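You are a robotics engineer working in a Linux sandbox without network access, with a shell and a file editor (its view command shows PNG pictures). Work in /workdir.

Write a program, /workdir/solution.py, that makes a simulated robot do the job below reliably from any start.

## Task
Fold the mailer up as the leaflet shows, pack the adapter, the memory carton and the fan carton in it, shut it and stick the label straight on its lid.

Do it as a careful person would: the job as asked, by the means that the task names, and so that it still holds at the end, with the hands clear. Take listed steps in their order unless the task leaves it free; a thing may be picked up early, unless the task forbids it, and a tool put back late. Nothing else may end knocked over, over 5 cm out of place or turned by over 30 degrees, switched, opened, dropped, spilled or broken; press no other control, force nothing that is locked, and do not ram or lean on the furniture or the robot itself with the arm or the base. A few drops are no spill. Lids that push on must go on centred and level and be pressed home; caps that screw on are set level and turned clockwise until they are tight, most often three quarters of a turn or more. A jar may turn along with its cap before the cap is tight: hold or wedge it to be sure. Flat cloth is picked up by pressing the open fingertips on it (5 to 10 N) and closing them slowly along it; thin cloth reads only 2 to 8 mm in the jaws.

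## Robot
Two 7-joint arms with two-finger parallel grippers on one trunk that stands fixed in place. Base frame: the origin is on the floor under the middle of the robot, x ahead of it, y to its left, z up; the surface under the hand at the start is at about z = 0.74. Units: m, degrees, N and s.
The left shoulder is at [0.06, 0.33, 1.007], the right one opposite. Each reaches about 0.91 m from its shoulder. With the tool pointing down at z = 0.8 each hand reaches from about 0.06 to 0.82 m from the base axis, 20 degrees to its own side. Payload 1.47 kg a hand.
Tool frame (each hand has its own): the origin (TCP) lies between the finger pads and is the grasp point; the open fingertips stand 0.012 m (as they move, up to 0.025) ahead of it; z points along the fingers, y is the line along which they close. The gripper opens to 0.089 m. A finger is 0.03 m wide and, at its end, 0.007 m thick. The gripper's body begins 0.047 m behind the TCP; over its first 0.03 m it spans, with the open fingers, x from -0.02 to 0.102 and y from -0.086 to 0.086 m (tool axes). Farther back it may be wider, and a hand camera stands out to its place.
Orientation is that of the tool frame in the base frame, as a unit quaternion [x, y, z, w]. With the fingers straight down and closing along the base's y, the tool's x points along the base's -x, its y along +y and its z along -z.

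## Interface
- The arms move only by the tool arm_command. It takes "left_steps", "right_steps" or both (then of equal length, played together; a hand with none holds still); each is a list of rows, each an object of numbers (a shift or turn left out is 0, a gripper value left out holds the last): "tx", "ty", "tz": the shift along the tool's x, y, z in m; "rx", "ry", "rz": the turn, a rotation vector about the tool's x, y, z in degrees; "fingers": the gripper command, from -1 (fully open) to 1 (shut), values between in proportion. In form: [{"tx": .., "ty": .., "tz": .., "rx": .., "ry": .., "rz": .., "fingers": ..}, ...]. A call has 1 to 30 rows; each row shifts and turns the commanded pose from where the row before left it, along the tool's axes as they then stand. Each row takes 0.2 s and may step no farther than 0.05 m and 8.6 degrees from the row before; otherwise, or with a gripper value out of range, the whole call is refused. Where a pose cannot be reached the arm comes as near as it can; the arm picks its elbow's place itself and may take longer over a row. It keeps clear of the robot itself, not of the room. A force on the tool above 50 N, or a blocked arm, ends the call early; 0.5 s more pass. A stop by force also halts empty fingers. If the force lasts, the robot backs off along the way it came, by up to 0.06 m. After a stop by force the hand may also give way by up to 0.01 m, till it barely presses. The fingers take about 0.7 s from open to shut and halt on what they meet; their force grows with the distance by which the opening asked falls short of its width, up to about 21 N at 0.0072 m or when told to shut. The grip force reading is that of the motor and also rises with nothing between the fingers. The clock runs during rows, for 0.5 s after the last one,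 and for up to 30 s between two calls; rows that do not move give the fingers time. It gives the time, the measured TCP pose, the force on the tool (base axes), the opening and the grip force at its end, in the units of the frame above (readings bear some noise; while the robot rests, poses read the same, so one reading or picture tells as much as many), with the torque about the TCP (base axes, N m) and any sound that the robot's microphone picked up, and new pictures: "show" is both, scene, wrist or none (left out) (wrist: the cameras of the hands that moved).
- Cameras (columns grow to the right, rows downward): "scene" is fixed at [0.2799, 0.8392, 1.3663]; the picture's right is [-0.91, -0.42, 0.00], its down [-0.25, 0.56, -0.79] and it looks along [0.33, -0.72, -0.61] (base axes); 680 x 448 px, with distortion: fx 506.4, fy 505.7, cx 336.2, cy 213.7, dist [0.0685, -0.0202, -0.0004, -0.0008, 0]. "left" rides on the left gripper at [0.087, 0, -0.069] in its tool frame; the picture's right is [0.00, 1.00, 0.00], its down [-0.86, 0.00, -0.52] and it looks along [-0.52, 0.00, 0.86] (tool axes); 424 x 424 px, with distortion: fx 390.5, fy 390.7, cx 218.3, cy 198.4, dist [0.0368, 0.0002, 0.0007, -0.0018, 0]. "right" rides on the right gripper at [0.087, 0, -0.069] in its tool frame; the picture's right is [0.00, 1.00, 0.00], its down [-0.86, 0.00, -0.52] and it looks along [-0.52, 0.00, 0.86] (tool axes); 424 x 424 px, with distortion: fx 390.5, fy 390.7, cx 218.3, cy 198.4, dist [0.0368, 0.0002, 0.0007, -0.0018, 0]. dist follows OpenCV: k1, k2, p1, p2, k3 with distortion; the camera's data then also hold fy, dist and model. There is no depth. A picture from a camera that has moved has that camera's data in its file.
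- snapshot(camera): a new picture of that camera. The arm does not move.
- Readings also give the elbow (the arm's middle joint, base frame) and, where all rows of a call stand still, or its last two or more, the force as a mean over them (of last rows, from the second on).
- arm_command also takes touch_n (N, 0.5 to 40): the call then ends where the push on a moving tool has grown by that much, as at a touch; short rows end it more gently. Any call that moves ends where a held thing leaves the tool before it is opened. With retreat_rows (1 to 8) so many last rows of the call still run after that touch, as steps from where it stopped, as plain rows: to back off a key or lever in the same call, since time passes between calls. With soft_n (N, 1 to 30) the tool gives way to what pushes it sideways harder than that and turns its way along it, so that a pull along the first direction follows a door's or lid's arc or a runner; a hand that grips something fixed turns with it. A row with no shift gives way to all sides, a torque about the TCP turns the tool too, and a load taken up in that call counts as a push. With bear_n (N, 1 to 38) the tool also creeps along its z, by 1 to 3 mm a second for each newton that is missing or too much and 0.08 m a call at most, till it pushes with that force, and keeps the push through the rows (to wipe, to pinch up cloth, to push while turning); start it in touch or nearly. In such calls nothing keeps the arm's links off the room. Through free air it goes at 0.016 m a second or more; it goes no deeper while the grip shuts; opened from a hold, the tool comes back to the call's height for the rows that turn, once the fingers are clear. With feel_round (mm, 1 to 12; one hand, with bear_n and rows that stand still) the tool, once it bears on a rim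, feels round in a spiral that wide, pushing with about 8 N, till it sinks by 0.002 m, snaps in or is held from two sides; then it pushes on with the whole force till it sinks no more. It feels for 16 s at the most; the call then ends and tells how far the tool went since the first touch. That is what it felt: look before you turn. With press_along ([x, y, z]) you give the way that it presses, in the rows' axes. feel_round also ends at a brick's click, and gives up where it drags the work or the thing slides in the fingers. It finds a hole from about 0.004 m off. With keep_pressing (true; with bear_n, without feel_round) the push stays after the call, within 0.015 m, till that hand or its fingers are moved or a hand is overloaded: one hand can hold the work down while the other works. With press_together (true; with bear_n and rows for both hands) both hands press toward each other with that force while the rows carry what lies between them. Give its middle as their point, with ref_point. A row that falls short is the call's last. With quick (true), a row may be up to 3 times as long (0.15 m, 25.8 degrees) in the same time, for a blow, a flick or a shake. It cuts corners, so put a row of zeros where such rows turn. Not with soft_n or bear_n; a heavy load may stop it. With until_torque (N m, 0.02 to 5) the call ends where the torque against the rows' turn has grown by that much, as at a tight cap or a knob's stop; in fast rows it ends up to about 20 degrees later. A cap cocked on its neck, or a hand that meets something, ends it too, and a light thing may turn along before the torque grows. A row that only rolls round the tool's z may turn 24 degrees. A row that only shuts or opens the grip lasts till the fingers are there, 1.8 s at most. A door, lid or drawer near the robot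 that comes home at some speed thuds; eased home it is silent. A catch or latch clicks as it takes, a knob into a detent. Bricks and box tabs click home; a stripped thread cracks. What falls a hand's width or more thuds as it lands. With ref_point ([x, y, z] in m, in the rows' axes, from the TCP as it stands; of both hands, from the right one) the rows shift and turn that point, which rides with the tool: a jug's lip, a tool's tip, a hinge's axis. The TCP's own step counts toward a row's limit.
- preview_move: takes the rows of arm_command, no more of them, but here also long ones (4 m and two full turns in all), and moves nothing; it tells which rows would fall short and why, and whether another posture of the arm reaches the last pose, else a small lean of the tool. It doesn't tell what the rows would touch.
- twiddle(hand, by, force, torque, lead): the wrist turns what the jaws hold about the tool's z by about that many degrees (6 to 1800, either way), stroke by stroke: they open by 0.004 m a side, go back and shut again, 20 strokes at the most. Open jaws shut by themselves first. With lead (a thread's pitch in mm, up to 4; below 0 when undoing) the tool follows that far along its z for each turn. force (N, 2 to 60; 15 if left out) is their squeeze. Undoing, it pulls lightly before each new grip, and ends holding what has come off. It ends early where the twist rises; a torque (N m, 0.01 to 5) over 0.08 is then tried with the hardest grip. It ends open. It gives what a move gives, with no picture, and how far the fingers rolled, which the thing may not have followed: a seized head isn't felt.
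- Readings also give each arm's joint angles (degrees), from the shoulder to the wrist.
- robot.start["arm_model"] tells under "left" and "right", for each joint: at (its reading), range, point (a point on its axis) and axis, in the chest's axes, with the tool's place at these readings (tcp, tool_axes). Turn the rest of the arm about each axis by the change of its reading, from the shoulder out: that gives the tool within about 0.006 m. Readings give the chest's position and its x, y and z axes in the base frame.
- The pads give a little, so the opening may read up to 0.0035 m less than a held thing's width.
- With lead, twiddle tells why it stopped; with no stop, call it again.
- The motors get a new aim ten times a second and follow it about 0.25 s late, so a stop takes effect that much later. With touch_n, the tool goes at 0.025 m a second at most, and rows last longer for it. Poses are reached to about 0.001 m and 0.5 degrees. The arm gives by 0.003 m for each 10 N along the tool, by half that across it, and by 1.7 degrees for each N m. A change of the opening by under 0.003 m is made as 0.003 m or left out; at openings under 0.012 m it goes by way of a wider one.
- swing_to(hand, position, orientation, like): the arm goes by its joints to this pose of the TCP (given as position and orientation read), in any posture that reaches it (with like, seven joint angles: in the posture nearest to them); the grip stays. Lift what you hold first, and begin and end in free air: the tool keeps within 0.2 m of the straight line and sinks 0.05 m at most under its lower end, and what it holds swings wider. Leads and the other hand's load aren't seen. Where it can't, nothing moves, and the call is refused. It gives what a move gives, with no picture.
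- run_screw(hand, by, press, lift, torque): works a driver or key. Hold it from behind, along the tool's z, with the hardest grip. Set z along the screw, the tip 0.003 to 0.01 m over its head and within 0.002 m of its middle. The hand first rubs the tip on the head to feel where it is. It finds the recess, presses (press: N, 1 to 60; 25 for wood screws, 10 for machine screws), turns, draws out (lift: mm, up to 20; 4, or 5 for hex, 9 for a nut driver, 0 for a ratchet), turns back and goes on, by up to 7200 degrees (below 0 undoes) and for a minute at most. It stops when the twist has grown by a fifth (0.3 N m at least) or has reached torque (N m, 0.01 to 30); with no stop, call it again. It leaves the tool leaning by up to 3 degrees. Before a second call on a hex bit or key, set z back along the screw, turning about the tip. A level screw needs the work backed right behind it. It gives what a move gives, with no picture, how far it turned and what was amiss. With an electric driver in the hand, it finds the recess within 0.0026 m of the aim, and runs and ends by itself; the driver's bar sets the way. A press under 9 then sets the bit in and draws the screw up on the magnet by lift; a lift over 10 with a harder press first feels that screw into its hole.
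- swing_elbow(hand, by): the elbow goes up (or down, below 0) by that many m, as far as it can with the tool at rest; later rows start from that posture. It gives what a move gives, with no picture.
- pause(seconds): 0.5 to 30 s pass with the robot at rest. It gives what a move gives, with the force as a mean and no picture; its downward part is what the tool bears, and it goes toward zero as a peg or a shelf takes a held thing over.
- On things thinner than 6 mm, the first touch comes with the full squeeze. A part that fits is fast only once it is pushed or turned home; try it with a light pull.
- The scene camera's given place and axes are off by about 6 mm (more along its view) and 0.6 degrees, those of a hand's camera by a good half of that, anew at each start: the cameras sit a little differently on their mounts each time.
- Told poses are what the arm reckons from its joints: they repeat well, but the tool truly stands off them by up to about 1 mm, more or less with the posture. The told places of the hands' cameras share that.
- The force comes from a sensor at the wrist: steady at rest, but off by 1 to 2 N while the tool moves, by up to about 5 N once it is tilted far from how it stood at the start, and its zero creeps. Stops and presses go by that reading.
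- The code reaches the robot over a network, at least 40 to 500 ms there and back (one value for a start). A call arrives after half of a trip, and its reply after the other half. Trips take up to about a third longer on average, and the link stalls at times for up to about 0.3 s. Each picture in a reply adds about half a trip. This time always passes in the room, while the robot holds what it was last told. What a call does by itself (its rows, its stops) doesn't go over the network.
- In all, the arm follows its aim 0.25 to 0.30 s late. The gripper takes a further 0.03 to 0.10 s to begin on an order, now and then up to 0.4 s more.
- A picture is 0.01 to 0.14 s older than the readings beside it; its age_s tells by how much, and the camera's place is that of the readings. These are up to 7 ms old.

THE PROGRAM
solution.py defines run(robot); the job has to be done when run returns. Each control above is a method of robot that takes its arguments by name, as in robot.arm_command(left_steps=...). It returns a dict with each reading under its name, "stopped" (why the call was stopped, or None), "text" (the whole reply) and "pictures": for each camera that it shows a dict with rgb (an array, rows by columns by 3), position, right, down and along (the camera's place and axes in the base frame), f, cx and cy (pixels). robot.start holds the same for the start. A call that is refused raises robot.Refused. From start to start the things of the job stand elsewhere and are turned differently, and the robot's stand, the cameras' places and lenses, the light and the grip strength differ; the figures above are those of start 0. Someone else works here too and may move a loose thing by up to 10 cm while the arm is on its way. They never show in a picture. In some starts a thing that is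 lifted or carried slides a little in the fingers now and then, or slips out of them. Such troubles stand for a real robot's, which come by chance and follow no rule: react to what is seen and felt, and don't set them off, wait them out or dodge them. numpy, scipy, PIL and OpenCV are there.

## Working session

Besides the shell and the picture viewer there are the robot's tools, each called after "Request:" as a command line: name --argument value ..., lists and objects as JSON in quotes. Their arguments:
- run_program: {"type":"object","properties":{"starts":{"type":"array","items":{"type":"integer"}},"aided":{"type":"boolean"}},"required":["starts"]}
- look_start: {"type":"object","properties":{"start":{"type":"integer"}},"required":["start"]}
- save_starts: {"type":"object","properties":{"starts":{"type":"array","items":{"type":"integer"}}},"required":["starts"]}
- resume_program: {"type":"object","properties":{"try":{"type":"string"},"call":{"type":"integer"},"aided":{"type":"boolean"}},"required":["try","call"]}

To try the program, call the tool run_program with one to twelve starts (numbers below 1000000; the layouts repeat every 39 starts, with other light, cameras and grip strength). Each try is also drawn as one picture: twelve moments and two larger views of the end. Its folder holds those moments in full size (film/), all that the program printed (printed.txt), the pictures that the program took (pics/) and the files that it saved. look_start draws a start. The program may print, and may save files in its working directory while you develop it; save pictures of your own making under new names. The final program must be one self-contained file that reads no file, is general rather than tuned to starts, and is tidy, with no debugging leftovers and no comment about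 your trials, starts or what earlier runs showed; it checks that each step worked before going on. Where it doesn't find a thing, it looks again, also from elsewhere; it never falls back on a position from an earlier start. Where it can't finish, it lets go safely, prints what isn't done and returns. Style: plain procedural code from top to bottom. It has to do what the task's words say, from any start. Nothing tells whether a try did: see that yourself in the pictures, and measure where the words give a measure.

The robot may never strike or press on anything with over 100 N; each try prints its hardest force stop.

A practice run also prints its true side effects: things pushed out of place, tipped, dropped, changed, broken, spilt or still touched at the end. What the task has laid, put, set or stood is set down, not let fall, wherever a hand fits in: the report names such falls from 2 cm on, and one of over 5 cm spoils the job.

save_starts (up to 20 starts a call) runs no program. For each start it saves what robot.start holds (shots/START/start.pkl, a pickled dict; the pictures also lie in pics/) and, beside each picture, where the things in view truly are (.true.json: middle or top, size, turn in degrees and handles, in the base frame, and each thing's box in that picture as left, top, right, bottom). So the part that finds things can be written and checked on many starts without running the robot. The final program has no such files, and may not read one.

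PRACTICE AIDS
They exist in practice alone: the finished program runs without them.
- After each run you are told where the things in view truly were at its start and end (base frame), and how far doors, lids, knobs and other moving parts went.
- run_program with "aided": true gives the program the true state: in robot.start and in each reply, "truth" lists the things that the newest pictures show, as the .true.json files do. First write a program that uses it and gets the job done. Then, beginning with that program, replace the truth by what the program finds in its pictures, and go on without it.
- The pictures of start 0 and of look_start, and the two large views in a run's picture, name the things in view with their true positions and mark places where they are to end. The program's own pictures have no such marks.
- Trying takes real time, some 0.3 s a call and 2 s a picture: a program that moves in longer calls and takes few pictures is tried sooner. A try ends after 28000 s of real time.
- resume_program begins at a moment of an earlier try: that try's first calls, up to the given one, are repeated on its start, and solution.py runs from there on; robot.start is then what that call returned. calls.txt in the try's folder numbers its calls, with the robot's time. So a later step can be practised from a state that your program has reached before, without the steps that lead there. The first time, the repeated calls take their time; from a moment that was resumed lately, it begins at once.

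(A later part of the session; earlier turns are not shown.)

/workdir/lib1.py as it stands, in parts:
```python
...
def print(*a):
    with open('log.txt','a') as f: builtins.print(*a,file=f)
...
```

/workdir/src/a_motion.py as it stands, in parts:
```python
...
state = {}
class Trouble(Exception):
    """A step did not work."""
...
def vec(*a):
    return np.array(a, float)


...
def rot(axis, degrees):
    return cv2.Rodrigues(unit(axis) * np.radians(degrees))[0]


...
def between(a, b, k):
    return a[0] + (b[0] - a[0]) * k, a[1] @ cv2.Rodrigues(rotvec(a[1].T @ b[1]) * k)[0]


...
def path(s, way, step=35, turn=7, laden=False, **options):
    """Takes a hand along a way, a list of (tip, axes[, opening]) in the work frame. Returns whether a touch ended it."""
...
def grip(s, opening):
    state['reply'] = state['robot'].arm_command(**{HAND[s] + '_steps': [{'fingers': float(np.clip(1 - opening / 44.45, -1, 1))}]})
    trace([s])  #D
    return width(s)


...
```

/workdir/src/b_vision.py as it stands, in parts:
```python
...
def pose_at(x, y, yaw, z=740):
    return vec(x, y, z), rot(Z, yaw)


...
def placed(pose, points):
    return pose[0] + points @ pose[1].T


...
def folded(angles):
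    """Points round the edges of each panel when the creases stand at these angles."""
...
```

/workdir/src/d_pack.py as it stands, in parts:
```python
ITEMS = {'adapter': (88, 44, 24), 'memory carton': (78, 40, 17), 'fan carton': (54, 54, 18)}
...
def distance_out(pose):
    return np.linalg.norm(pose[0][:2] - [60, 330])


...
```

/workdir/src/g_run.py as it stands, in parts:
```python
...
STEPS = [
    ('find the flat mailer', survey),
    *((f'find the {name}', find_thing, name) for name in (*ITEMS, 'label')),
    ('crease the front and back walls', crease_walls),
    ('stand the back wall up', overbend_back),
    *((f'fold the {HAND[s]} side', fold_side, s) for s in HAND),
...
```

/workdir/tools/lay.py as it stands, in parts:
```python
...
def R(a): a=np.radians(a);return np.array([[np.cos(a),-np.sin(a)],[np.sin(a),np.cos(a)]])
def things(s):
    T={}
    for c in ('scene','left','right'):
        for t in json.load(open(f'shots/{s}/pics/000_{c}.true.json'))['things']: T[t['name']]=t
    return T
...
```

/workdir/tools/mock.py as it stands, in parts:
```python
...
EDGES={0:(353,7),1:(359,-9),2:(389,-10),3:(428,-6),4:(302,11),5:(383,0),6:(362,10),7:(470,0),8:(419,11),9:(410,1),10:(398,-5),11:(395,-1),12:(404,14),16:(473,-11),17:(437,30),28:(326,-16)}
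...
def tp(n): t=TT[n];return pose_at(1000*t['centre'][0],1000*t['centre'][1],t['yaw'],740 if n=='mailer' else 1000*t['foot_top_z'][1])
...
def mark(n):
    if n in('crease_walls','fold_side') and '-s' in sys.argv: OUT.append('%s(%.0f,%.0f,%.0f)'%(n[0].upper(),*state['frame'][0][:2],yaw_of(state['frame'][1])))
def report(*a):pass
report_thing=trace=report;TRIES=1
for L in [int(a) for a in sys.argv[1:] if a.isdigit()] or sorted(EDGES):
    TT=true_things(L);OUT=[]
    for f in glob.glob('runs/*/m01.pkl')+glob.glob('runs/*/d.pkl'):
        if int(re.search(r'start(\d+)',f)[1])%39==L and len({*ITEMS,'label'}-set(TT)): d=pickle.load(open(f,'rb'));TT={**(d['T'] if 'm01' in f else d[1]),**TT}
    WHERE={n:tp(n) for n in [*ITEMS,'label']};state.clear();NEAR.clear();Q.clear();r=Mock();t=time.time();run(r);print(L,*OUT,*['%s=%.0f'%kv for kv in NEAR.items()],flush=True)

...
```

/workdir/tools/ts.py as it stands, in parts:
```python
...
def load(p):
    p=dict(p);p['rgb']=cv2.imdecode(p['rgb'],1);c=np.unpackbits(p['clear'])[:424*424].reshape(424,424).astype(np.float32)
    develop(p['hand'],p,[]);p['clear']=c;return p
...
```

```bash
cd /workdir; ./lg 14 103 'TROUBLE|STOP|GAVE|SHORT|refused|thud|peeled|label [01]|enter'; rm -rf src_bak5; cp -r src src_bak5; df -h . | tail -1; ls tools shots | head -80
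```

```text
--- 103_start147
peeled [0 0.2 -0.1] 0.4
c637 label 1.00 [21 1 66] 180 err [0 0 0] 0.0
--- 103_start149
peeled [0 0.2 -1.2] 0.3
c653 label 1.00 [20 1 66] 179 err [0 0 0] 0.0
--- 103_start150
peeled [0.2 -0.1 -0.4] 0.3
c651 label 1.00 [20 -2 66] -180 err [0 0 0] 0.0
--- 103_start151
enter 1 cost 6.9 [-14 -18 30 123 41 69 92]
peeled [-0.4 0.2 -0.6] 0.3
c631 label 1.00 [19 -1 66] 180 err [0 0 0] 0.0
--- 103_start152
peeled [0.4 0.2 0.2] 0.5
c629 label 1.00 [20 0 66] 180 err [0 0 0] 0.0
--- 103_start153
refused 163
TROUBLE c406 the fingers did not get round the fan carton pack_next bring 0.4/-0.4/97
refused 524
peeled [0.5 0.2 -0.1] 0.3
c668 label 1.00 [20 -1 66] 180 err [0 0 0] 0.0
--- 103_start154
TROUBLE c152 the card gave way under the fingers crease_walls drag_blank pin press 1.0/-0.0/99 0.7/-0.1/98
peeled [0 0.5 -0.5] 0.4
c706 label 1.00 [20 1 66] 179 err [0 0 0] 0.0
--- 103_start155
peeled [0.4 0.3 -0.6] 0.4
c631 label 1.00 [19 -1 66] -179 err [0 0 0] 0.0
/dev/vda        252G  4.7G   77G   6% /
shots:
0
1
10
11
12
13
14
15
16
17
18
19
2
20
21
22
23
24
25
26
27
28
29
3
30
31
32
33
34
35
36
37
38
4
5
6
7
8
9

tools:
arms.py
cal.pkl
cloud.py
clutter.py
cr.py
dry.py
edges.json
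edges.py
far.py
feas.pkl
feas.py
geo.py
grip.py
ik.pkl
ik2.py
ikfit.py
lay.py
miss.py
mock.py
mont.py
pv.py
q.py
rect.py
s2.py
sheet.py
summ.py
t1.py
t2.py
t3.py
t4.py
topv.py
ts.py
vis.py
vt2.py
zero.py
```

View /workdir/runs/103_start154/film.png

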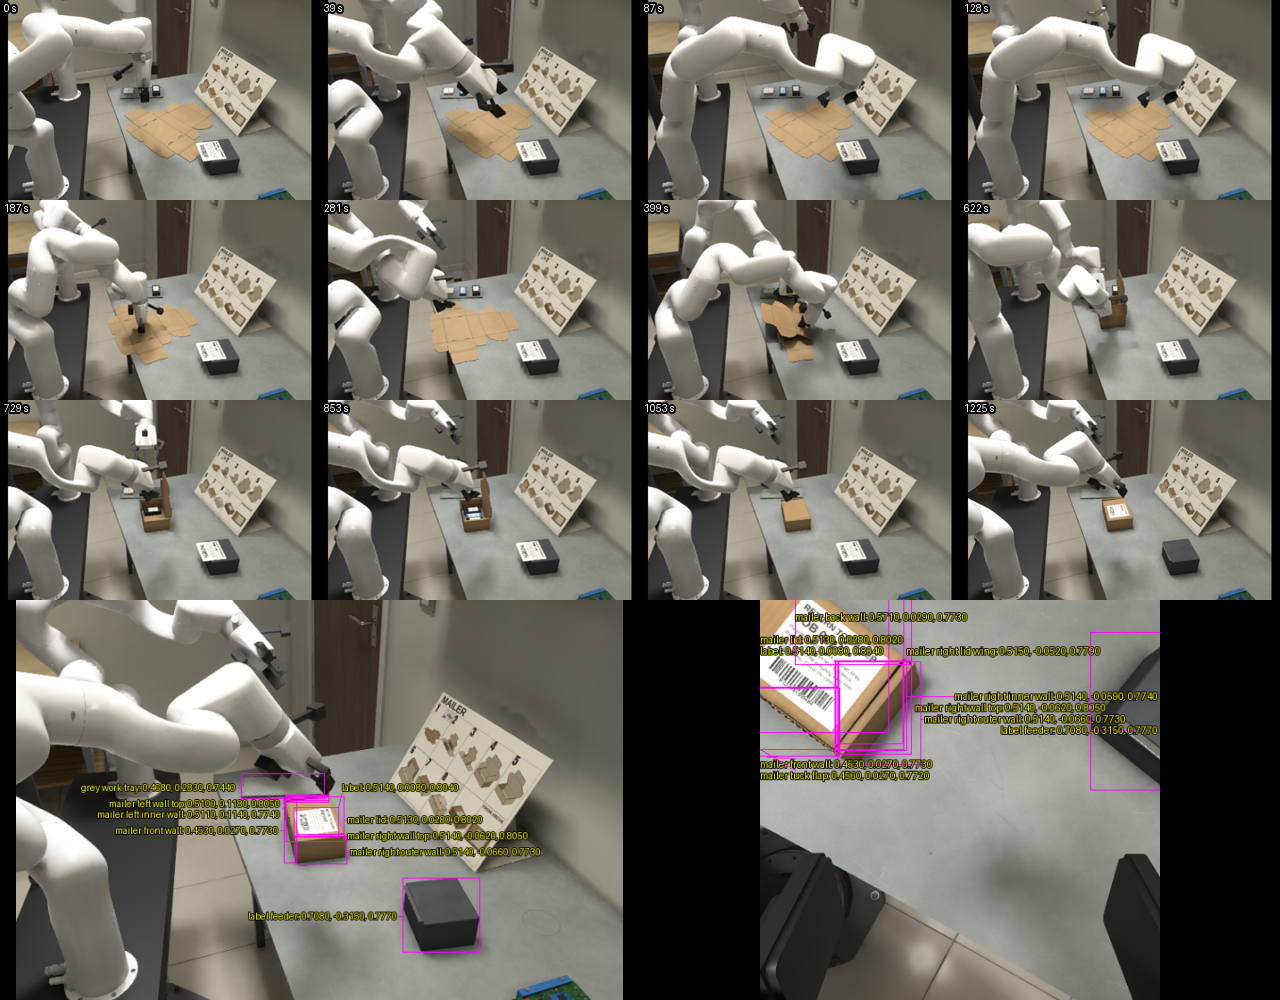

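```bash
cd /workdir && cat tools/lay.py; python3 - <<'E'
import sys;sys.path.insert(0,'tools')
from lay import things
for L in range(39):
    T=things(L)
    k=[n for n in T if 'leaf' in n or 'instr' in n]
    print(L,[(n,T[n]['centre'],T[n].get('yaw'),T[n].get('size')) for n in k])
print(list(T)); print(T.get('label'))
E
```

```text
import json,numpy as np,cv2
def R(a): a=np.radians(a);return np.array([[np.cos(a),-np.sin(a)],[np.sin(a),np.cos(a)]])
def things(s):
    T={}
    for c in ('scene','left','right'):
        for t in json.load(open(f'shots/{s}/pics/000_{c}.true.json'))['things']: T[t['name']]=t
    return T
if __name__=='__main__':
    tiles=[]
    for s in range(39):
        T=things(s);im=np.full((200,290,3),255,np.uint8)
        def px(P): P=np.array(P);return np.stack([145-P[:,1]*200,200-P[:,0]*200],1).astype(np.int32)
        def box(t,col,sz=None,off=(0,0)):
            w,h=sz or t['size'][:2];P=(np.array([[-w,-h],[w,-h],[w,h],[-w,h]])/2+off)@R(t['yaw']).T+t['centre'][:2];cv2.fillPoly(im,[px(P)],col)
        m=T.get('mailer')
        if m:
            for sz,off in (((.456,.12),(0,0)),((.292,.24),(0,0)),((.164,.41),(0,.09)),((.272,.08),(0,.185))): box(m,(110,160,210),sz,off)
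        for n,c in (('grey work tray',(170,170,170)),('label feeder',(60,60,60)),('label',(200,220,220)),('adapter',(0,0,0)),('memory carton',(255,0,0)),('fan carton',(0,0,255))):
            if n in T: box(T[n],c)
        for y in (.33,-.33): cv2.circle(im,tuple(px([[.06,y]])[0].tolist()),4,(0,0,0),-1)
        cv2.line(im,(0,100),(290,100),(200,255,200));cv2.line(im,(145,0),(145,200),(200,255,200))
        cv2.putText(im,str(s),(3,15),0,.5,(0,0,255));cv2.rectangle(im,(0,0),(289,199),(0,0,0));tiles.append(im)
    tiles+=[tiles[0]*0]*3
    cv2.imwrite('v/b.png',np.vstack([np.hstack(tiles[i:i+6]) for i in range(0,42,6)]))
0 []
1 []
2 []
3 []
4 []
5 []
6 []
7 []
8 []
9 []
10 []
11 []
12 []
13 []
14 []
15 []
16 []
17 []
18 []
19 []
20 []
21 []
22 []
23 []
24 []
25 []
26 []
27 []
28 []
29 []
30 []
31 []
32 []
33 []
34 []
35 []
36 []
37 []
38 []
['mailer', 'adapter', 'mailer inside', 'memory carton', 'fan carton', 'label', 'mailer right front ear', 'mailer right wall top', 'mailer right outer wall', 'mailer right inner wall', 'mailer front wall', 'mailer right back ear', 'mailer left inner wall', 'mailer left wall top', 'mailer left outer wall', 'mailer back wall']
{'name': 'label', 'centre': [0.563, -0.314, 0.815], 'size': [0.102, 0.092, 0.0], 'yaw': -62.0, 'tilt': 0, 'foot_top_z': [0.814, 0.816], 'box': [-8, 221, 1, 234]}
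```

```bash
cd /workdir && ls runs | head -30 | tr '\n' ' '; cat r_survey.py | head -40; ls v; python3 - <<'E'
import cv2,numpy as np
ims=[cv2.resize(cv2.imread(f'shots/{L}/pics/000_scene.png'),(227,150),interpolation=cv2.INTER_AREA) for L in range(39)]
for L,i in enumerate(ims): cv2.putText(i,str(L),(3,15),0,.5,(0,255,255))
ims+=[ims[0]*0]*3
cv2.imwrite('v/a.png',np.vstack([np.hstack(ims[i:i+6]) for i in range(0,42,6)]))
E
```

```text
003_start9 004_start6 005_start35 006_start35 007_start35 008_start35 009_start35 010_start35 011_start35 012_start35 013_start35 014_start35 015_start6 016_start6 017_start6 018_start6 019_start6 020_start6 021_start6 022_start6 023_start6 024_start6 025_start6 026_start6 027_start6 028_start6 029_start6 030_start6 031_start6 032_start6 import pickle
def run(robot):
    T=init(robot);box=state['frame'];state['frame']=BENCH;D=[]
    def shot(s,tag):
        pause(0.5)
        r=state['robot'].snapshot(camera=HAND[s]);D.append((tag,s,r['pictures'][HAND[s]],r['truth']));T.update({t['name']:t for t in r['truth']})
    def view(s,tag,eye,target,top):
        try: reach(s,*gaze(eye,target,top));shot(s,tag)
        except Exception as e: log('FAIL',s,tag,str(e)[:200])
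    def aside(s): return vec(520,-470*s,520),vec(620,-410*s,0),X
    try:
        for s in HAND: view(s,'outer',*aside(s))
        for s in HAND:
            view(s,'inner',vec(500,-130*s,520),vec(560,-110*s,0),X)
            c=box[0]-BENCH[0]
            for turn,h in ((-75,380),(75,380)):
                eye=c-60*radial(s,c)+h*Z
                view(s,'cal',eye,c-10*X,rot(Z,turn)@radial(s,c))
            if s<0:
                c=true_item(T,'memory carton')[0]
                view(s,'tray',c-70*radial(s,c)+330*Z,c,radial(s,c))
                for n in ITEMS:
                    c=true_item(T,n)[0]
                    view(s,n,c-50*radial(s,c)+260*Z,c,radial(s,c))
            else:
                c=true_item(T,'label')[0]
                view(s,'label',c-20*radial(s,c)+250*Z,c,radial(s,c))
            reach(s,*gaze(*aside(s)))
        pickle.dump((D,T),open('d.pkl','wb'))
        m=T['label'];state['frame']=(vec(1000*m['centre'][0],1000*m['centre'][1],740),rot(Z,m['yaw']))
        o=sorted(((round(float(posture_for(s,sum(peel_way(corner_pinch(c,p,k)),[]))[0]),1),s,c,p,k) for s in HAND for c in (1,-1) for k in (1,-1) for p in (-30,0,30)))
        log(o[:4])
        _,s,c,p,k=o[0];a,b,c=peel_way(corner_pinch(c,p,k))
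        cost,q=posture_for(s,a+b+c)
        if q is None: return
        def see(tag):
            T=truth((HAND[s],),tag,False);log(tag,force(s),'w%.1f'%width(s),[(to_work(1000*np.array(T[k]['centre']),np.eye(3))[0].round().tolist(),T[k]['yaw']-m['yaw'],T[k]['tilt']) for k in ('label','label feeder') if k in T])
        swing(s,a[0][0]+60*Z,a[0][1],q)
        path(s,[(*p,24) for p in a],step=20);grip(s,0)
        path(s,b,step=3,turn=4);see('peeled')
a.png
b.png
m0.png
m1.png
m12.png
m18.png
m24.png
m30.png
m36.png
m6.png
```

View /workdir/v/a.png

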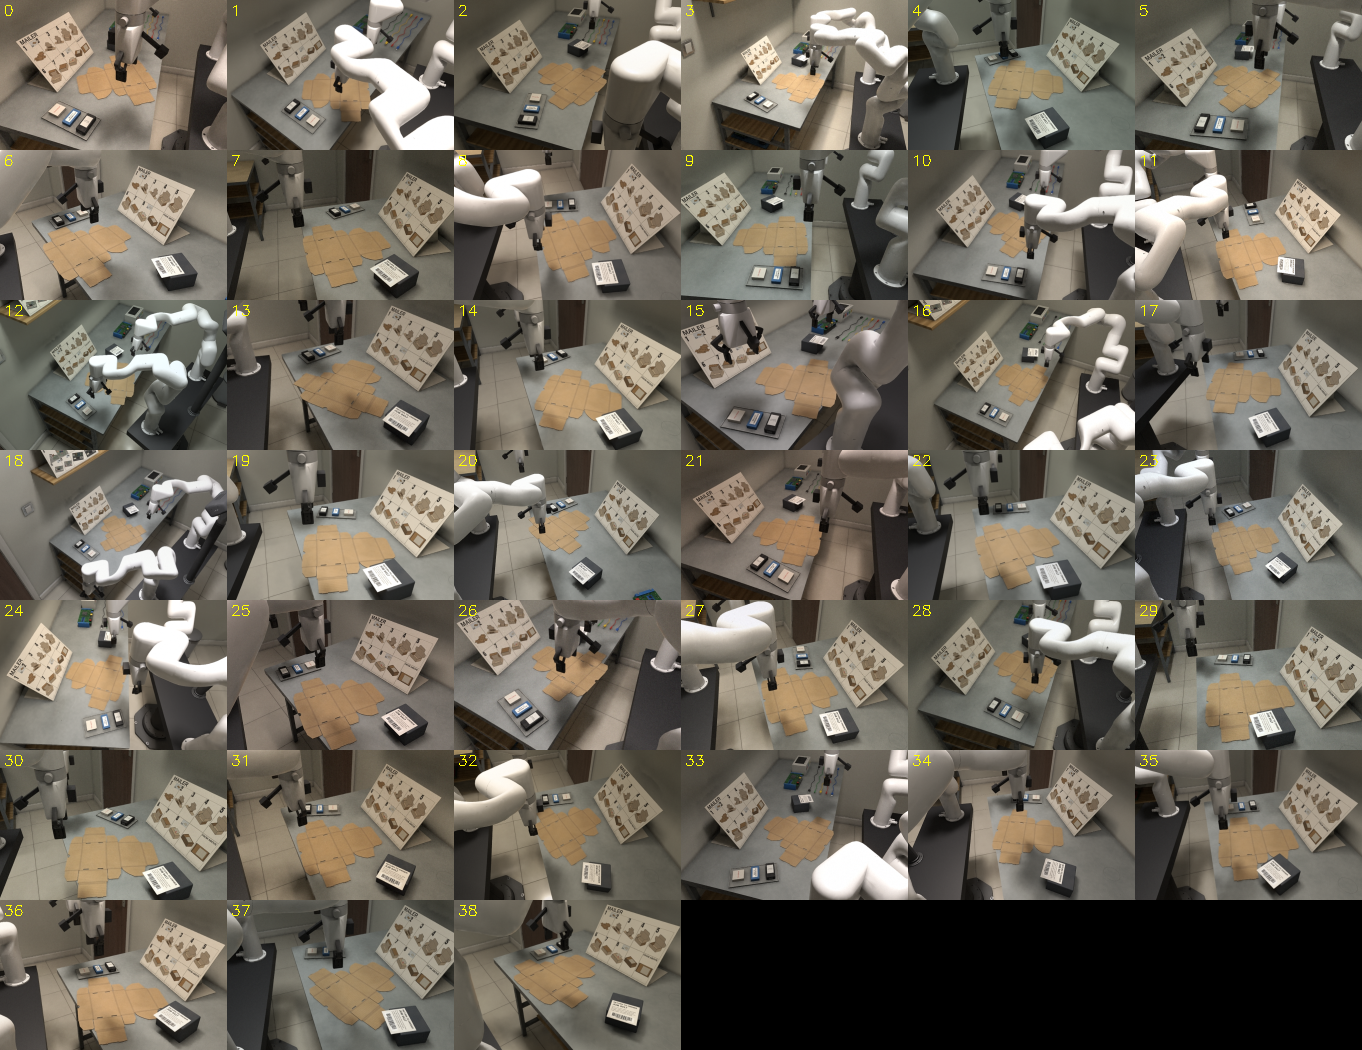

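```bash
cd /workdir && python3 - <<'E'
import cv2,numpy as np
sift=cv2.AffineFeature_create(cv2.SIFT_create(contrastThreshold=0.02),3)
ims={L:cv2.resize(cv2.imread(f'shots/{L}/pics/000_scene.png'),None,fx=1.5,fy=1.5,interpolation=cv2.INTER_CUBIC) for L in range(39)}
# reference: layout 19
g=cv2.cvtColor(ims[19],cv2.COLOR_BGR2GRAY)
m=np.uint8((g>135)&(np.int16(ims[19][...,2])-ims[19][...,0]<60));m[:,:600]=0;m[480:]=0
c=max(cv2.findContours(m,0,2)[0],key=cv2.contourArea);q=cv2.approxPolyDP(cv2.convexHull(c),25,True)[:,0];print(q)
np.save('/tmp/q.npy',q);cv2.polylines(ims[19],[q],True,(0,0,255));cv2.imwrite('v/a.png',ims[19])
E
```

```text
[[ 764   88]
 [1019  198]
 [1019  267]
 [ 852  479]
 [ 601  254]]
```

View /workdir/v/a.png

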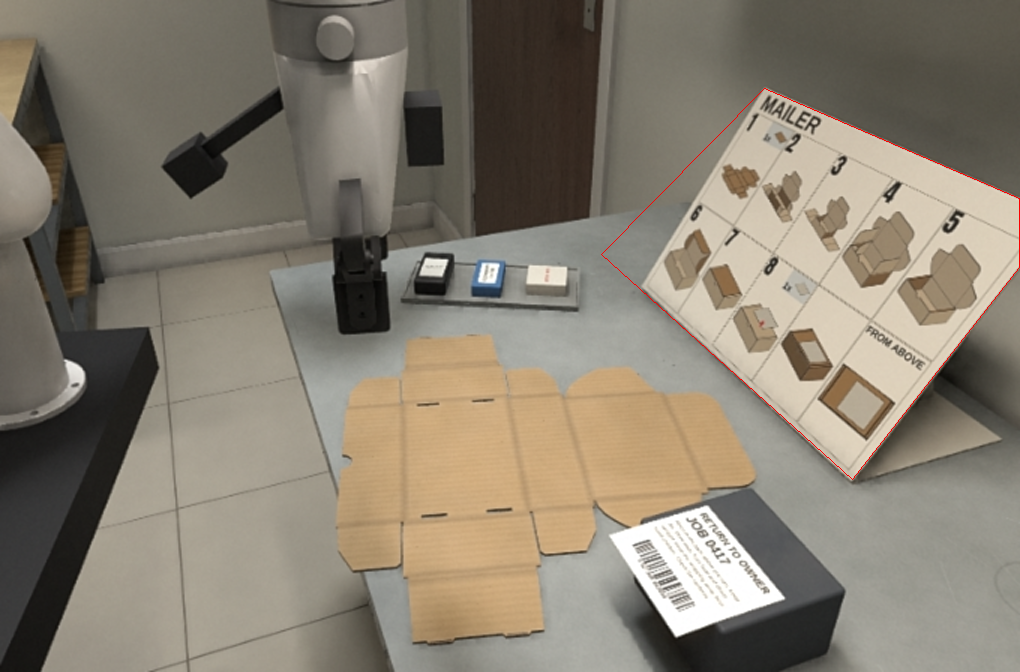

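```bash
cd /workdir && python3 - <<'E'
import cv2,numpy as np
sift=cv2.AffineFeature_create(cv2.SIFT_create(contrastThreshold=0.02),3)
ims={L:cv2.resize(cv2.imread(f'shots/{L}/pics/000_scene.png'),None,fx=1.5,fy=1.5,interpolation=cv2.INTER_CUBIC) for L in range(39)}
H=cv2.getPerspectiveTransform(np.float32([[764,88],[1060,215],[852,479],[642,288]]),np.float32([[0,0],[500,0],[500,330],[0,330]]))
ref=cv2.warpPerspective(ims[19],H,(500,330))
k0,d0=sift.detectAndCompute(ref,None);tiles=[]
fl=cv2.FlannBasedMatcher()
for L in range(39):
    k,d=sift.detectAndCompute(ims[L],None)
    m=[a for a,b in fl.knnMatch(d0,d,k=2) if a.distance<0.9*b.distance]
    Hh,inl=cv2.findHomography(np.float32([k[a.trainIdx].pt for a in m]),np.float32([k0[a.queryIdx].pt for a in m]),cv2.USAC_MAGSAC,4,maxIters=50000)
    w=cv2.warpPerspective(ims[L],Hh,(500,330),flags=cv2.INTER_CUBIC)[200:320,290:500].copy()
    w=np.uint8(np.clip(w*(230/max(30,np.percentile(w,90))),0,255));cv2.putText(w,str(L),(3,15),0,.5,(0,0,255));tiles.append(w)
tiles+=[tiles[0]*0]*3
cv2.imwrite('v/a.png',np.vstack([np.hstack(tiles[i:i+6]) for i in range(0,42,6)]))
E
```

```text
(no output)
```

View /workdir/v/a.png

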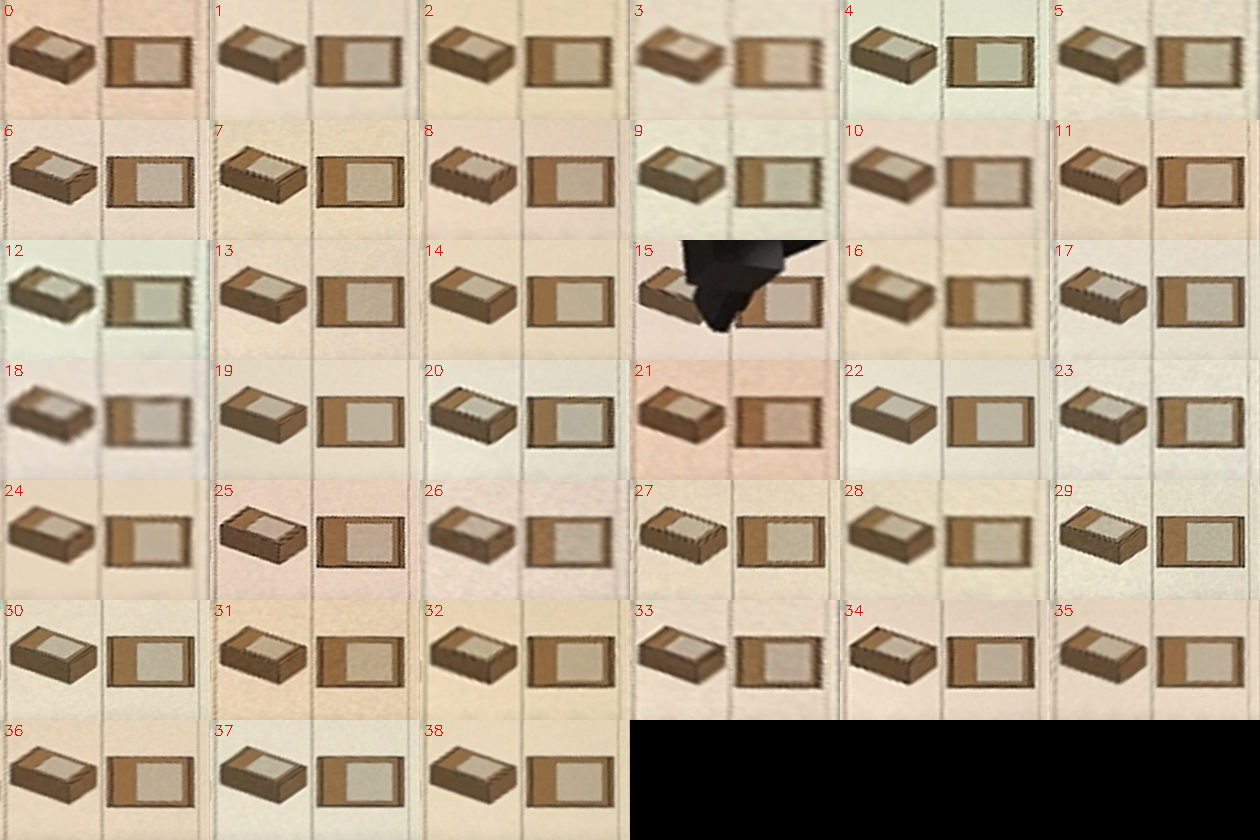

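```bash
cd /workdir && for n in 095 097 098 099 100 101 102 103; do grep -H TROUBLE runs/${n}_*/log.txt 2>/dev/null| sed 's/runs.//;s/.log.txt//' | cut -c1-150; done; ./lg 70 102_start143 | sed -n '/fold_side c/,/bend_lid/p' | tail -32; ./lg 70 103_start153 | sed -n '/pack_next/,/bend_lid/p'; ./lg 170 102_start139 | head -14;
```

```text
095_start59:TROUBLE c553 the label does not come off its feeder lay_label peel_label
095_start59:TROUBLE c585 the label does not come off its feeder lay_label peel_label
095_start59:TROUBLE c617 the label does not come off its feeder lay_label peel_label
095_start63:TROUBLE c418 the fingers did not get round the fan carton pack_next bring 0.2/-0.2/100
095_start70:TROUBLE c552 the label does not come off its feeder lay_label peel_label
095_start77:TROUBLE c232 the tabs do not go into their slots fold_side roll_side 0.2/0.5/97 1.4/-0.1/99
095_start77:TROUBLE c589 the label does not come off its feeder lay_label peel_label
095_start85:TROUBLE c131 an arm fell short of its aim crease_walls path 0.8/-0.1/99 0.2/0.0/98
095_start85:TROUBLE c413 a thing slipped out of the fingers pack_next bring path 0.2/0.1/90
099_start117:TROUBLE c273 the mailer has moved fold_side confirm 0.2/-0.2/97 0.0/-0.0/0
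099_start117:TROUBLE c282 a hand met something locate look enter go path
099_start117:TROUBLE c452 a thing slipped out of the fingers pack_next bring path 0.6/-0.2/98
099_start119:TROUBLE c162 an arm fell short of its aim crease_walls withdraw go path 0.8/-0.1/94 0.6/0.3/97 0.3/-0.0/96
099_start119:TROUBLE c218 the fingers missed the card crease_walls pinch 1.4/0.6/88 0.7/0.1/87
099_start119:TROUBLE c243 the mailer was not found locate
099_start119:TROUBLE c262 the mailer was not found locate
099_start126:TROUBLE c398 a thing slipped out of the fingers pack_next bring path 0.3/-0.3/98
099_start128:TROUBLE c399 the fingers did not get round the fan carton pack_next bring 0.2/-0.3/97
101_start129:TROUBLE c386 a thing slipped out of the fingers pack_next bring path 0.4/-0.4/96
101_start132:TROUBLE c402 a thing slipped out of the fingers pack_next bring path 0.4/-0.2/98
102_start139:TROUBLE c107 the card gave way under the fingers crease_walls drag_blank pin press 0.3/-0.1/100
102_start143:TROUBLE c363 a thing slipped out of the fingers pack_next bring path 0.5/-0.2/100
102_start147:TROUBLE c134 a hand met something crease_walls park go path 1.3/0.1/99 1.2/-0.1/96
102_start147:TROUBLE c161 the mailer was not found locate
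102_start147:TROUBLE c180 the mailer was not found locate
102_start147:TROUBLE c199 the mailer was not found locate
103_start153:TROUBLE c406 the fingers did not get round the fan carton pack_next bring 0.4/-0.4/97
103_start154:TROUBLE c152 the card gave way under the fingers crease_walls drag_blank pin press 1.0/-0.0/99 0.7/-0.1/98
== fold_side c289 0.2/0.3/95 0.6/-0.0/96 w9.6
 c327 r [87 -20 72] F [0 -1 1] w0.0 click, click
c344 box [502 22] -90.0 sh1.00 L=2/ ROW=90/ RWT=88/ 
== fold_side c344 0.6/-0.1/98 0.4/-0.4/99 w9.2
TROUBLE c363 a thing slipped out of the fingers pack_next bring path 0.5/-0.2/100
 # 1 trouble 
c378 box [502 21] -90.0 sh0.99 BW=90/ FW=91/ 
c385 adapter 0.47 [47 -37 58] -179 err [0 0 0] 0.0
c420 box [502 22] -90.0 sh0.99 
c427 adapter 1.00 [-49 0 30] 90 err [0 0 0] 0.0
== pack_next c427 0.7/-0.1/100
c462 box [502 21] -90.1 sh0.99 
c469 memory carton 1.00 [-7 1 22] 90 err [0 0 0] 0.0
== pack_next c469 0.6/0.0/99
c500 box [503 20] -90.1 sh1.00 
c507 fan carton 1.00 [41 1 22] 91 err [0 0 0] 0.0
== pack_next c507 0.1/-0.1/100
c547 box [503 20] -89.8 sh0.99 L=1/ LLW=100/ TF=70/ 
== bend_lid c547 0.5/0.1/93
== pack_next c347 0.4/-0.2/98
c382 box [503 21] -89.1 sh0.96 
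c389 memory carton 1.00 [-6 0 21] 91 err [0 0 0] 0.0
== pack_next c389 0.3/-0.3/98
TROUBLE c406 the fingers did not get round the fan carton pack_next bring 0.4/-0.4/97
 # 1 trouble 
c421 box [502 20] -89.1 sh0.97 BW=89/ FW=90/ 
c453 box [502 19] -89.0 sh0.97 
c460 fan carton 1.00 [41 0 22] 90 err [0 0 0] 0.0
== pack_next c460 0.5/-0.3/98
c500 box [502 19] -89.1 sh0.99 L=1/ LLW=96/ TF=70/ 
== bend_lid c500 0.2/-0.1/95
--- 102_start139
c44 box [452 66] -78.6 sh0.97 edge 347 6 5.7
== survey c46
c98 box [452 66] -78.7 sh0.98 
TROUBLE c107 the card gave way under the fingers crease_walls drag_blank pin press 0.3/-0.1/100
 # 1 trouble 
c122 box [452 65] -78.6 sh0.98 BW=0/ FW=1/ 
c130 box [452 65] -78.6 sh0.99 
c152 box [418 48] -87.6 sh0.98 
c183 box [450 72] -93.1 sh0.95 BW=38/ FW=64/ 
== crease_walls c183 0.8/-0.1/98 0.9/-0.1/97
c219 box [448 72] -92.4 sh0.95 BW=94/ FW=57/ LBE=-31/ RBE=-32/ 
== overbend_back c219 1.0/0.0/96
 c262 l [-87 -20 72] F [0 -1 1] w0.0 click, click
```

```bash
cd /workdir && python3 - <<'E'
import cv2,numpy as np,glob
fs=['runs/103_start153/s01_trouble.png','runs/102_start143/s01_trouble.png','runs/101_start129/s01_trouble.png','runs/099_start126/s01_trouble.png']
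cv2.imwrite('v/a.png',cv2.resize(np.vstack([cv2.imread(f) for f in fs]),None,fx=.7,fy=.7,interpolation=cv2.INTER_AREA))
E
```

```text
(no output)
```

View /workdir/v/a.png

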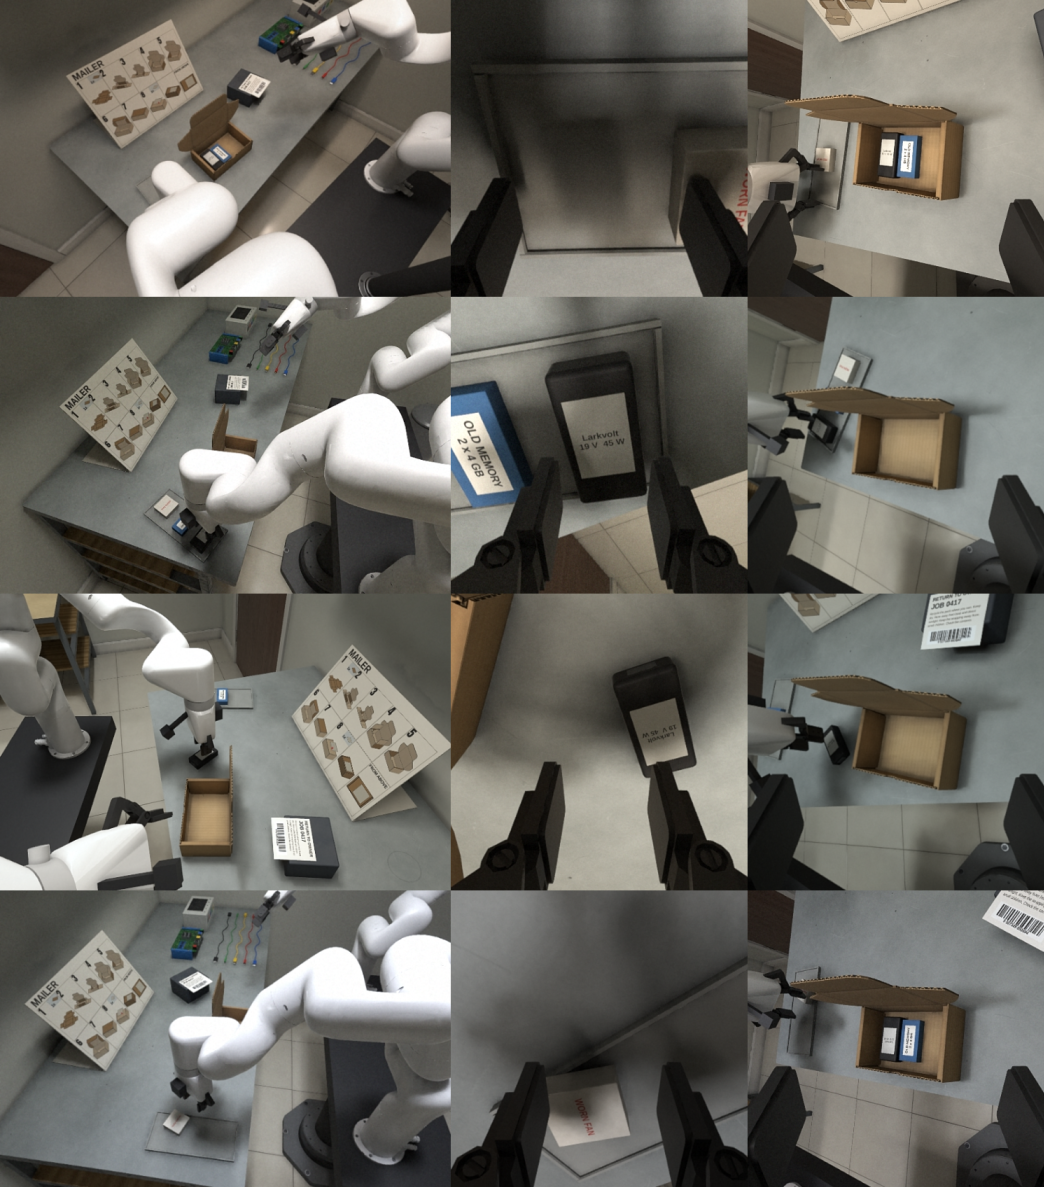

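```bash
cd /workdir && cat > tools/lay2.py <<'E'
import sys,glob,pickle,re,json;sys.path.insert(0,'tools')
import numpy as np
from lay import things,R
src=open('tools/mock.py').read().split("exec(open('solution.py')")[0];exec(src)
ALL={}
for L in range(39):
    TT=things(L)
    for f in glob.glob('runs/*/m01.pkl')+glob.glob('runs/*/d.pkl'):
        if int(re.search(r'start(\d+)',f)[1])%39==L and len({'adapter','memory carton','fan carton','label'}-set(TT)): d=pickle.load(open(f,'rb'));TT={**(d['T'] if 'm01' in f else d[1]),**TT}
    ALL[L]=EDGES[L],{n:TT[n] for n in('mailer','adapter','memory carton','fan carton','label')}
    e,a=EDGES[L]
    def b(n): p=1000*np.array(TT[n]['centre'][:2])@R(a);return np.array([p[0]-e,p[1],(TT[n]['yaw']-a+90+180)%360-180])
    m=b('mailer');print('%2d'%L,'%d %3d'%(e,a),'M',np.int32(1000*np.array(TT['mailer']['centre'][:2])),np.int32(m[[0,2]]),'T',np.int32(b('memory carton')-[0,m[1],0]),'F',np.int32(b('label')-[0,m[1],0]))
pickle.dump(ALL,open('tools/all.pkl','wb'))
E
python3 tools/lay2.py
```

```text
 0 353   7 M [518  94] [172  34] T [336 372 170] F [ 280 -276  -16]
 1 359  -9 M [487 -40] [128  36] T [243 306   0] F [ 264 -263   -9]
 2 389 -10 M [ 500 -113] [123 -21] T [302 286 101] F [ 199 -356  -20]
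 3 428  -6 M [ 541 -109] [121  -2] T [365 325 -15] F [ 273 -327  -14]
 4 302  11 M [440 252] [177 -28] T [197 277  10] F [ 166 -397    5]
 5 383   0 M [549  51] [166 -28] T [255 313   8] F [ 283 -367    6]
 6 362  10 M [421 153] [79  0] T [192 285 178] F [ 292 -368  -23]
 7 470   0 M [584  12] [114   1] T [ 300  358 -165] F [ 267 -277   18]
 8 416  11 M [554 133] [153   8] T [187 294  -9] F [ 285 -249   -6]
 9 410   1 M [559 122] [151   7] T [ 145  286 -178] F [ 277 -310  -37]
10 398  -5 M [ 546 -138] [157 -20] T [ 188  351 -175] F [ 249 -274  -20]
11 395  -1 M [480  11] [84 -5] T [322 331  81] F [ 285 -220  -32]
12 404  14 M [489 167] [110  22] T [268 358 -15] F [ 280 -255  -17]
13 323  14 M [484  35] [155  34] T [ 214  365 -171] F [ 245 -311   18]
14 419   1 M [601  29] [182 -36] T [233 362  14] F [ 267 -307    0]
15 299  15 M [393 154] [120  21] T [ 188  346 -158] F [ 267 -312    7]
16 476 -11 M [ 572 -240] [131  -6] T [244 363  -1] F [ 216 -284   20]
17 437  30 M [497 292] [139 -22] T [351 278  -7] F [ 196 -377    6]
18 377   5 M [553  25] [176 -22] T [366 323  -4] F [ 282 -294  -23]
19 428  14 M [535 164] [130 -15] T [283 322 153] F [ 229 -269    0]
20 455   7 M [546 196] [110  23] T [ 251  268 -164] F [ 148 -426   25]
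21 473   1 M [587 136] [116   4] T [175 290 -12] F [ 238 -295  -19]
22 347   6 M [452  66] [109   5] T [242 370 169] F [ 239 -265   -5]
23 386   8 M [484  30] [97  1] T [ 220  331 -163] F [ 271 -295   24]
24 353  -7 M [ 494 -141] [154 -14] T [ 141  298 -163] F [ 152 -364   -3]
25 416  10 M [517 106] [111 -13] T [148 338 172] F [ 263 -299   -7]
26 380  -6 M [474 -84] [100  -9] T [190 353 162] F [ 230 -281   14]
27 413   4 M [540 110] [133  -3] T [ 340  272 -104] F [ 273 -264   -6]
28 326 -15 M [ 434 -170] [137 -10] T [212 349 -10] F [ 203 -253  -34]
29 416  -1 M [ 579 -112] [164  -5] T [240 363 -17] F [ 256 -225    3]
30 467  14 M [554 178] [113 -20] T [345 250 -61] F [ 277 -288   -1]
31 416  -6 M [ 534 -151] [130  -5] T [224 313 159] F [ 296 -320   32]
32 464   4 M [598 130] [141  15] T [198 293 172] F [ 218 -324  -26]
33 353   0 M [492 -51] [139 -18] T [ 339  330 -156] F [ 225 -321   25]
34 320   5 M [454 103] [141 -22] T [302 330 161] F [ 240 -339  -35]
35 341  10 M [515  -1] [166  -8] T [242 324  -7] F [ 233 -267   22]
36 314   7 M [434 -22] [114 -17] T [210 281  -8] F [ 270 -267    9]
37 326   9 M [521 -75] [176  24] T [186 359 -16] F [ 287 -260  -10]
38 359  -2 M [506 102] [143   8] T [324 234  -5] F [ 214 -413   30]
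```

```bash
cd /workdir && python3 - <<'E'
s=open('tools/mock.py').read()
old=s[s.index("    TT=true_things(L);OUT=[]"):s.index("    WHERE={n:tp(n)")]
s=s.replace(old,"    TT=ALL[L][1] if L<39 else remix(L);OUT=[]\n")
s=s.replace("for L in [int(a)","""ALL=pickle.load(open('tools/all.pkl','rb'))
def remix(L):
    g=np.random.default_rng(L)
    def bench(k,n): (e,a),T=ALL[k];p=1000*np.r_[T[n]['centre'][:2],0]@rot(Z,a);m=1000*np.r_[T['mailer']['centre'][:2],0]@rot(Z,a);return vec(p[0]-e,p[1]-m[1]*(n!='mailer'),T[n]['yaw']-a)
    while 1:
        A,B,C,D=g.integers(39,size=4);e,a=ALL[A][0]+g.normal(size=2)*(12,3);EDGES[L]=e,a;T={}
        def put(n,b,off=0): p=(rot(Z,a)@vec(b[0]+e,b[1],0)+rot(Z,a+b[2])@Y*off)/1000;T[n]={**ALL[0][1][n],'centre':[*p[:2],0],'yaw':b[2]+a};return pose_at(*1000*p[:2],b[2]+a)
        m=bench(B,'mailer');m[1]=bench(A,'mailer')[1];m+=g.normal(size=3)*(6,20,4);M=put('mailer',m)
        t=bench(C,'memory carton')+[0,m[1],0]+g.normal(size=3)*(10,12,6);Tr=put('memory carton',t);ad=put('adapter',t,76);fa=put('fan carton',t,-81)
        F=put('label',bench(D,'label')+[0,m[1],0]+g.normal(size=3)*(8,12,5))
        P=placed(M,np.vstack(folded({})))
        if (abs((P-Tr[0])@Tr[1]+6*Y)[:,:2]<(62,126)).all(1).any() or (abs((P-F[0])@F[1]-37*Y)[:,:2]<(66,66)).all(1).any(): continue
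        if max(distance_out(ad),distance_out(fa))>850: continue
        return T
for L in [int(a)""")
open('tools/mock.py','w').write(s)
E
cat > mockr <<'E'
#!/bin/bash
cd /workdir; export OMP_NUM_THREADS=1 OPENBLAS_NUM_THREADS=1
python3 tools/mock.py $(seq $1 2 $2) > /tmp/m1.txt 2>&1 & python3 tools/mock.py $(seq $(($1+1)) 2 $2) > /tmp/m2.txt 2>&1; wait
cat /tmp/m1.txt /tmp/m2.txt | python3 -c "
import sys,re
stop=''
for l in sys.stdin:
    if l.startswith('The mailer'): continue
    if l.startswith('Stopped'): stop=l[:80];continue
    w=l.split();bad=[x for x in w[1:] if ':ik' in x or re.search(r'=-\d',x) and float(x.split('=')[1])<-3 or re.search(r':(hh|hLaR|hRaL|sv-?1)=\d$',x) or re.search(r'1:\d\d',x)]
    if bad or stop: print(w[0],*(bad if not stop else w[1:]),stop)
    stop=''
" | sort -n | cut -c1-300
E
chmod +x mockr; time ./mockr 100 159
```

```text
107 TROUBLE c254 a place is out of reach fold_side fold_ears enter 0.0/0.0/100 survey:arms=-9 Stopped: a place is out of reach. Not done: fold the right side; pack the first 
125 TROUBLE c119 a place is out of reach crease_walls pin enter 0.0/0.0/100 survey:arms=0 Stopped: a place is out of reach. Not done: crease the front and back walls; sta
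142 drag_blank.park:hRaL=9 drag_blank.park:hh=8 
real	8m50.617s
user	16m24.959s
sys	0m6.436s
```

```bash
cd /workdir && cat /tmp/m1.txt /tmp/m2.txt | grep -v '^The' | tr ' ' '\n' | grep -E '1:[0-9]' | awk -F: '{n[$1]++; if($2>m[$1])m[$1]=$2} END{for(k in n)print k,n[k],m[k]}'; cat /tmp/m1.txt /tmp/m2.txt | tr ' ' '\n' | grep = | awk -F= '{n[$1]++; if(!($1 in m)||$2<m[$1])m[$1]=$2} END{for(k in n)print k,n[k],m[k]}'; sed -i "s/    if n in('crease_walls','fold_side') and '-s' in sys.argv/    if n in('survey','crease_walls','fold_side') and '-s' in sys.argv/; s/print(L,\*OUT,/print(L,*OUT,*([np.round(EDGES[L]),state['frame'][0],round(yaw_of(state['frame'][1])),tp('label')[0],tp('memory carton')[0]] if '-s' in sys.argv else []),/" tools/mock.py; python3 tools/mock.py -s 107 125 142 | cut -c1-400
```

```text
crease_walls-1 1 8.8
overbend_back-1 1 8.3
hold_front1 3 8.8
peel_label1 1 9.8
survey1 2 6.5
fold_ears-1 2 9.3
fold_ears1 8 8.3
roll_side-1 1 6.1
fold_ears:sv1 1 16
fold_ears:sv-1 1 15
overbend_back:hand/feeder 3 1
crease_walls:card/tray 2 -3
fold_ears:hand/item 3 6
hold_front.enter:sv1 2 11
survey:arms 3 -9
roll_side:hand/item 5 8
let_go.wd:sv1 1 14
drag_blank.wd:hRaL 1 14
roll_side:hand/feeder 16 2
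drag_blank.park:hRaL 1 9
roll_side:sv1 1 13
drag_blank.park:hh 1 8
Stopped: a place is out of reach. Not done: fold the right side; pack the first item; pack the second item; pack the third item; bend the lid's left side; bend the lid's right side; shut the lid; lay the label on the lid; press the label down straight.
107 S(338,282,-89) C(391,288,-89) F(439,313,-92) TROUBLE c254 a place is out of reach fold_side fold_ears enter 0.0/-0.0/100 [301.  16.] [354.5 256.9 740. ] -95 [602.8  69.2 816. ] [398.1 632.2 763. ] survey:arms=-9
Stopped: a place is out of reach. Not done: crease the front and back walls; stand the back wall up; fold the left side; fold the right side; pack the first item; pack the second item; pack the third item; bend the lid's left side; bend the lid's right side; shut the lid; lay the label on the lid; press the label down straight.
125 S(479,283,-81) TROUBLE c119 a place is out of reach crease_walls pin enter 0.0/0.0/100 [442.  29.] [420.3 266.4 740. ] -73 [718.6 113.4 816. ] [364.5 635.3 763. ] survey:arms=0
The mailer is folded, packed, shut and labelled.
142 S(512,114,-52) C(489,45,-89) F(489,45,-89) F(502,27,-89) [350.  10.] [502.   26.9 740. ] -89 [ 570.  -286.2  816. ] [542.1 406.7 763. ] drag_blank.wd:hRaL=14 drag_blank.park:hRaL=9 drag_blank.park:hh=8 overbend_back:hand/feeder=2 roll_side:hand/feeder=2
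```

```bash
cd /workdir && python3 - <<'E'
import re,glob
for r,c in (('095_start85',413),('099_start117',452),('099_start126',398),('101_start129',386),('101_start132',402),('102_start143',363)):
    T={int(l.split()[0]):float(l.split()[1]) for l in open(f'runs/{r}/calls.txt') if l[0].isdigit()}
    print(r,[round(T[k]-T[k-1],1) for k in range(c-3,c+1)])
T={int(l.split()[0]):float(l.split()[1]) for l in open(f'runs/102_start143/calls.txt') if l[0].isdigit()}
print([round(T[k]-T[k-1],1) for k in range(396,412)])
E
python3 -m pyflakes --version; python3 -m black --version; python3 -m pycodestyle --version; python3 --version; cat ed
```

```text
095_start85 [1.7, 1.1, 6.7, 2.8]
099_start117 [2.4, 5.3, 0.2, 0.3]
099_start126 [1.4, 1.8, 2.4, 2.4]
101_start129 [2.3, 1.9, 1.7, 4.2]
101_start132 [2.1, 1.3, 6.9, 2.9]
102_start143 [1.7, 2.0, 1.8, 1.5]
[2.4, 4.4, 1.9, 0.3, 0.6, 1.7, 2.0, 2.0, 4.2, 3.8, 1.7, 1.4, 1.5, 2.2, 2.5, 1.6]
Python 3.13.15
#!/usr/bin/env python3
# usage: ./ed <<< blocks  "@file" / old / "=>" / new
import sys,re
for m in re.finditer(r'^@(\S+)\n(.*?)\n=>\n(.*?)(?=^@|\Z)',sys.stdin.read(),re.S|re.M):
    import glob
    f=glob.glob('/workdir/src/'+m[1]+'*')[0] if not m[1].endswith('.py') else m[1];s=open(f).read();old,new=m[2],m[3][:-1]
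    if ' ... ' in old:
        a,b=old.split(' ... ');i=s.find(a);j=s.find(b,i+len(a)) if b!='END' else len(s)-4
        if i<0 or j<0 or s.count(a)>1: print('FAILED',f,old[:60]);continue
        s=s[:i]+new+s[j+len(b):]
    elif s.count(old)!=1: print('FAILED',s.count(old),f,old[:60]);continue
    else: s=s.replace(old,new)
    open(f,'w').write(s)
python3.13: No module named pyflakes
python3.13: No module named black
python3.13: No module named pycodestyle
```

```bash
cd /workdir && grep == runs/103_start152/log.txt | cut -c1-30 | tr '\n' ' '; cat > r2.py <<'E'

_path=path;DROPS={'adapter':vec(-118,-15,98),'memory carton':vec(-45,-12,98),'fan carton':vec(-80,-13,98)}
def path(s,way,*a,laden=False,**k):
    name=laden and len(way)>3 and state['order'][len(state['packed'])]
    if name in DROPS:
        t=DROPS.pop(name);_path(s,way[:-2]+[(t,between(way[-3],way[-2],(t[0]-way[-3][0][0])/(way[-2][0][0]-way[-3][0][0]))[1])]);grip(s,ITEMS[name][1]+8)
        raise Trouble('forced drop')
    return _path(s,way,*a,laden=laden,**k)
STEPS[12:]=[('x',truth,'packed')]
E
./mk r2.py 103_start152 $(grep '== fold_side' runs/103_start152/log.txt | tail -1 | sed 's/.* c\([0-9]*\).*/\1/')
```

```text
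== survey c46 == crease_walls c152 1.2/0.2/9 == overbend_back c188 0.4/0.1/ == fold_side c244 0.6/0.4/94 0 == fold_side c300 0.7/-0.1/98  == pack_next c342 0.4/-0.1/100 == pack_next c385 0.4/-0.1/100 == pack_next c424 0.3/-0.2/98 == bend_lid c464 0.4/0.0/98 == bend_lid c493 0.8/-0.0/99 == shut_lid c520 0.6/0.3/100 == lay_label c566 0.5/-0.3/100 == smooth_label c631 
```

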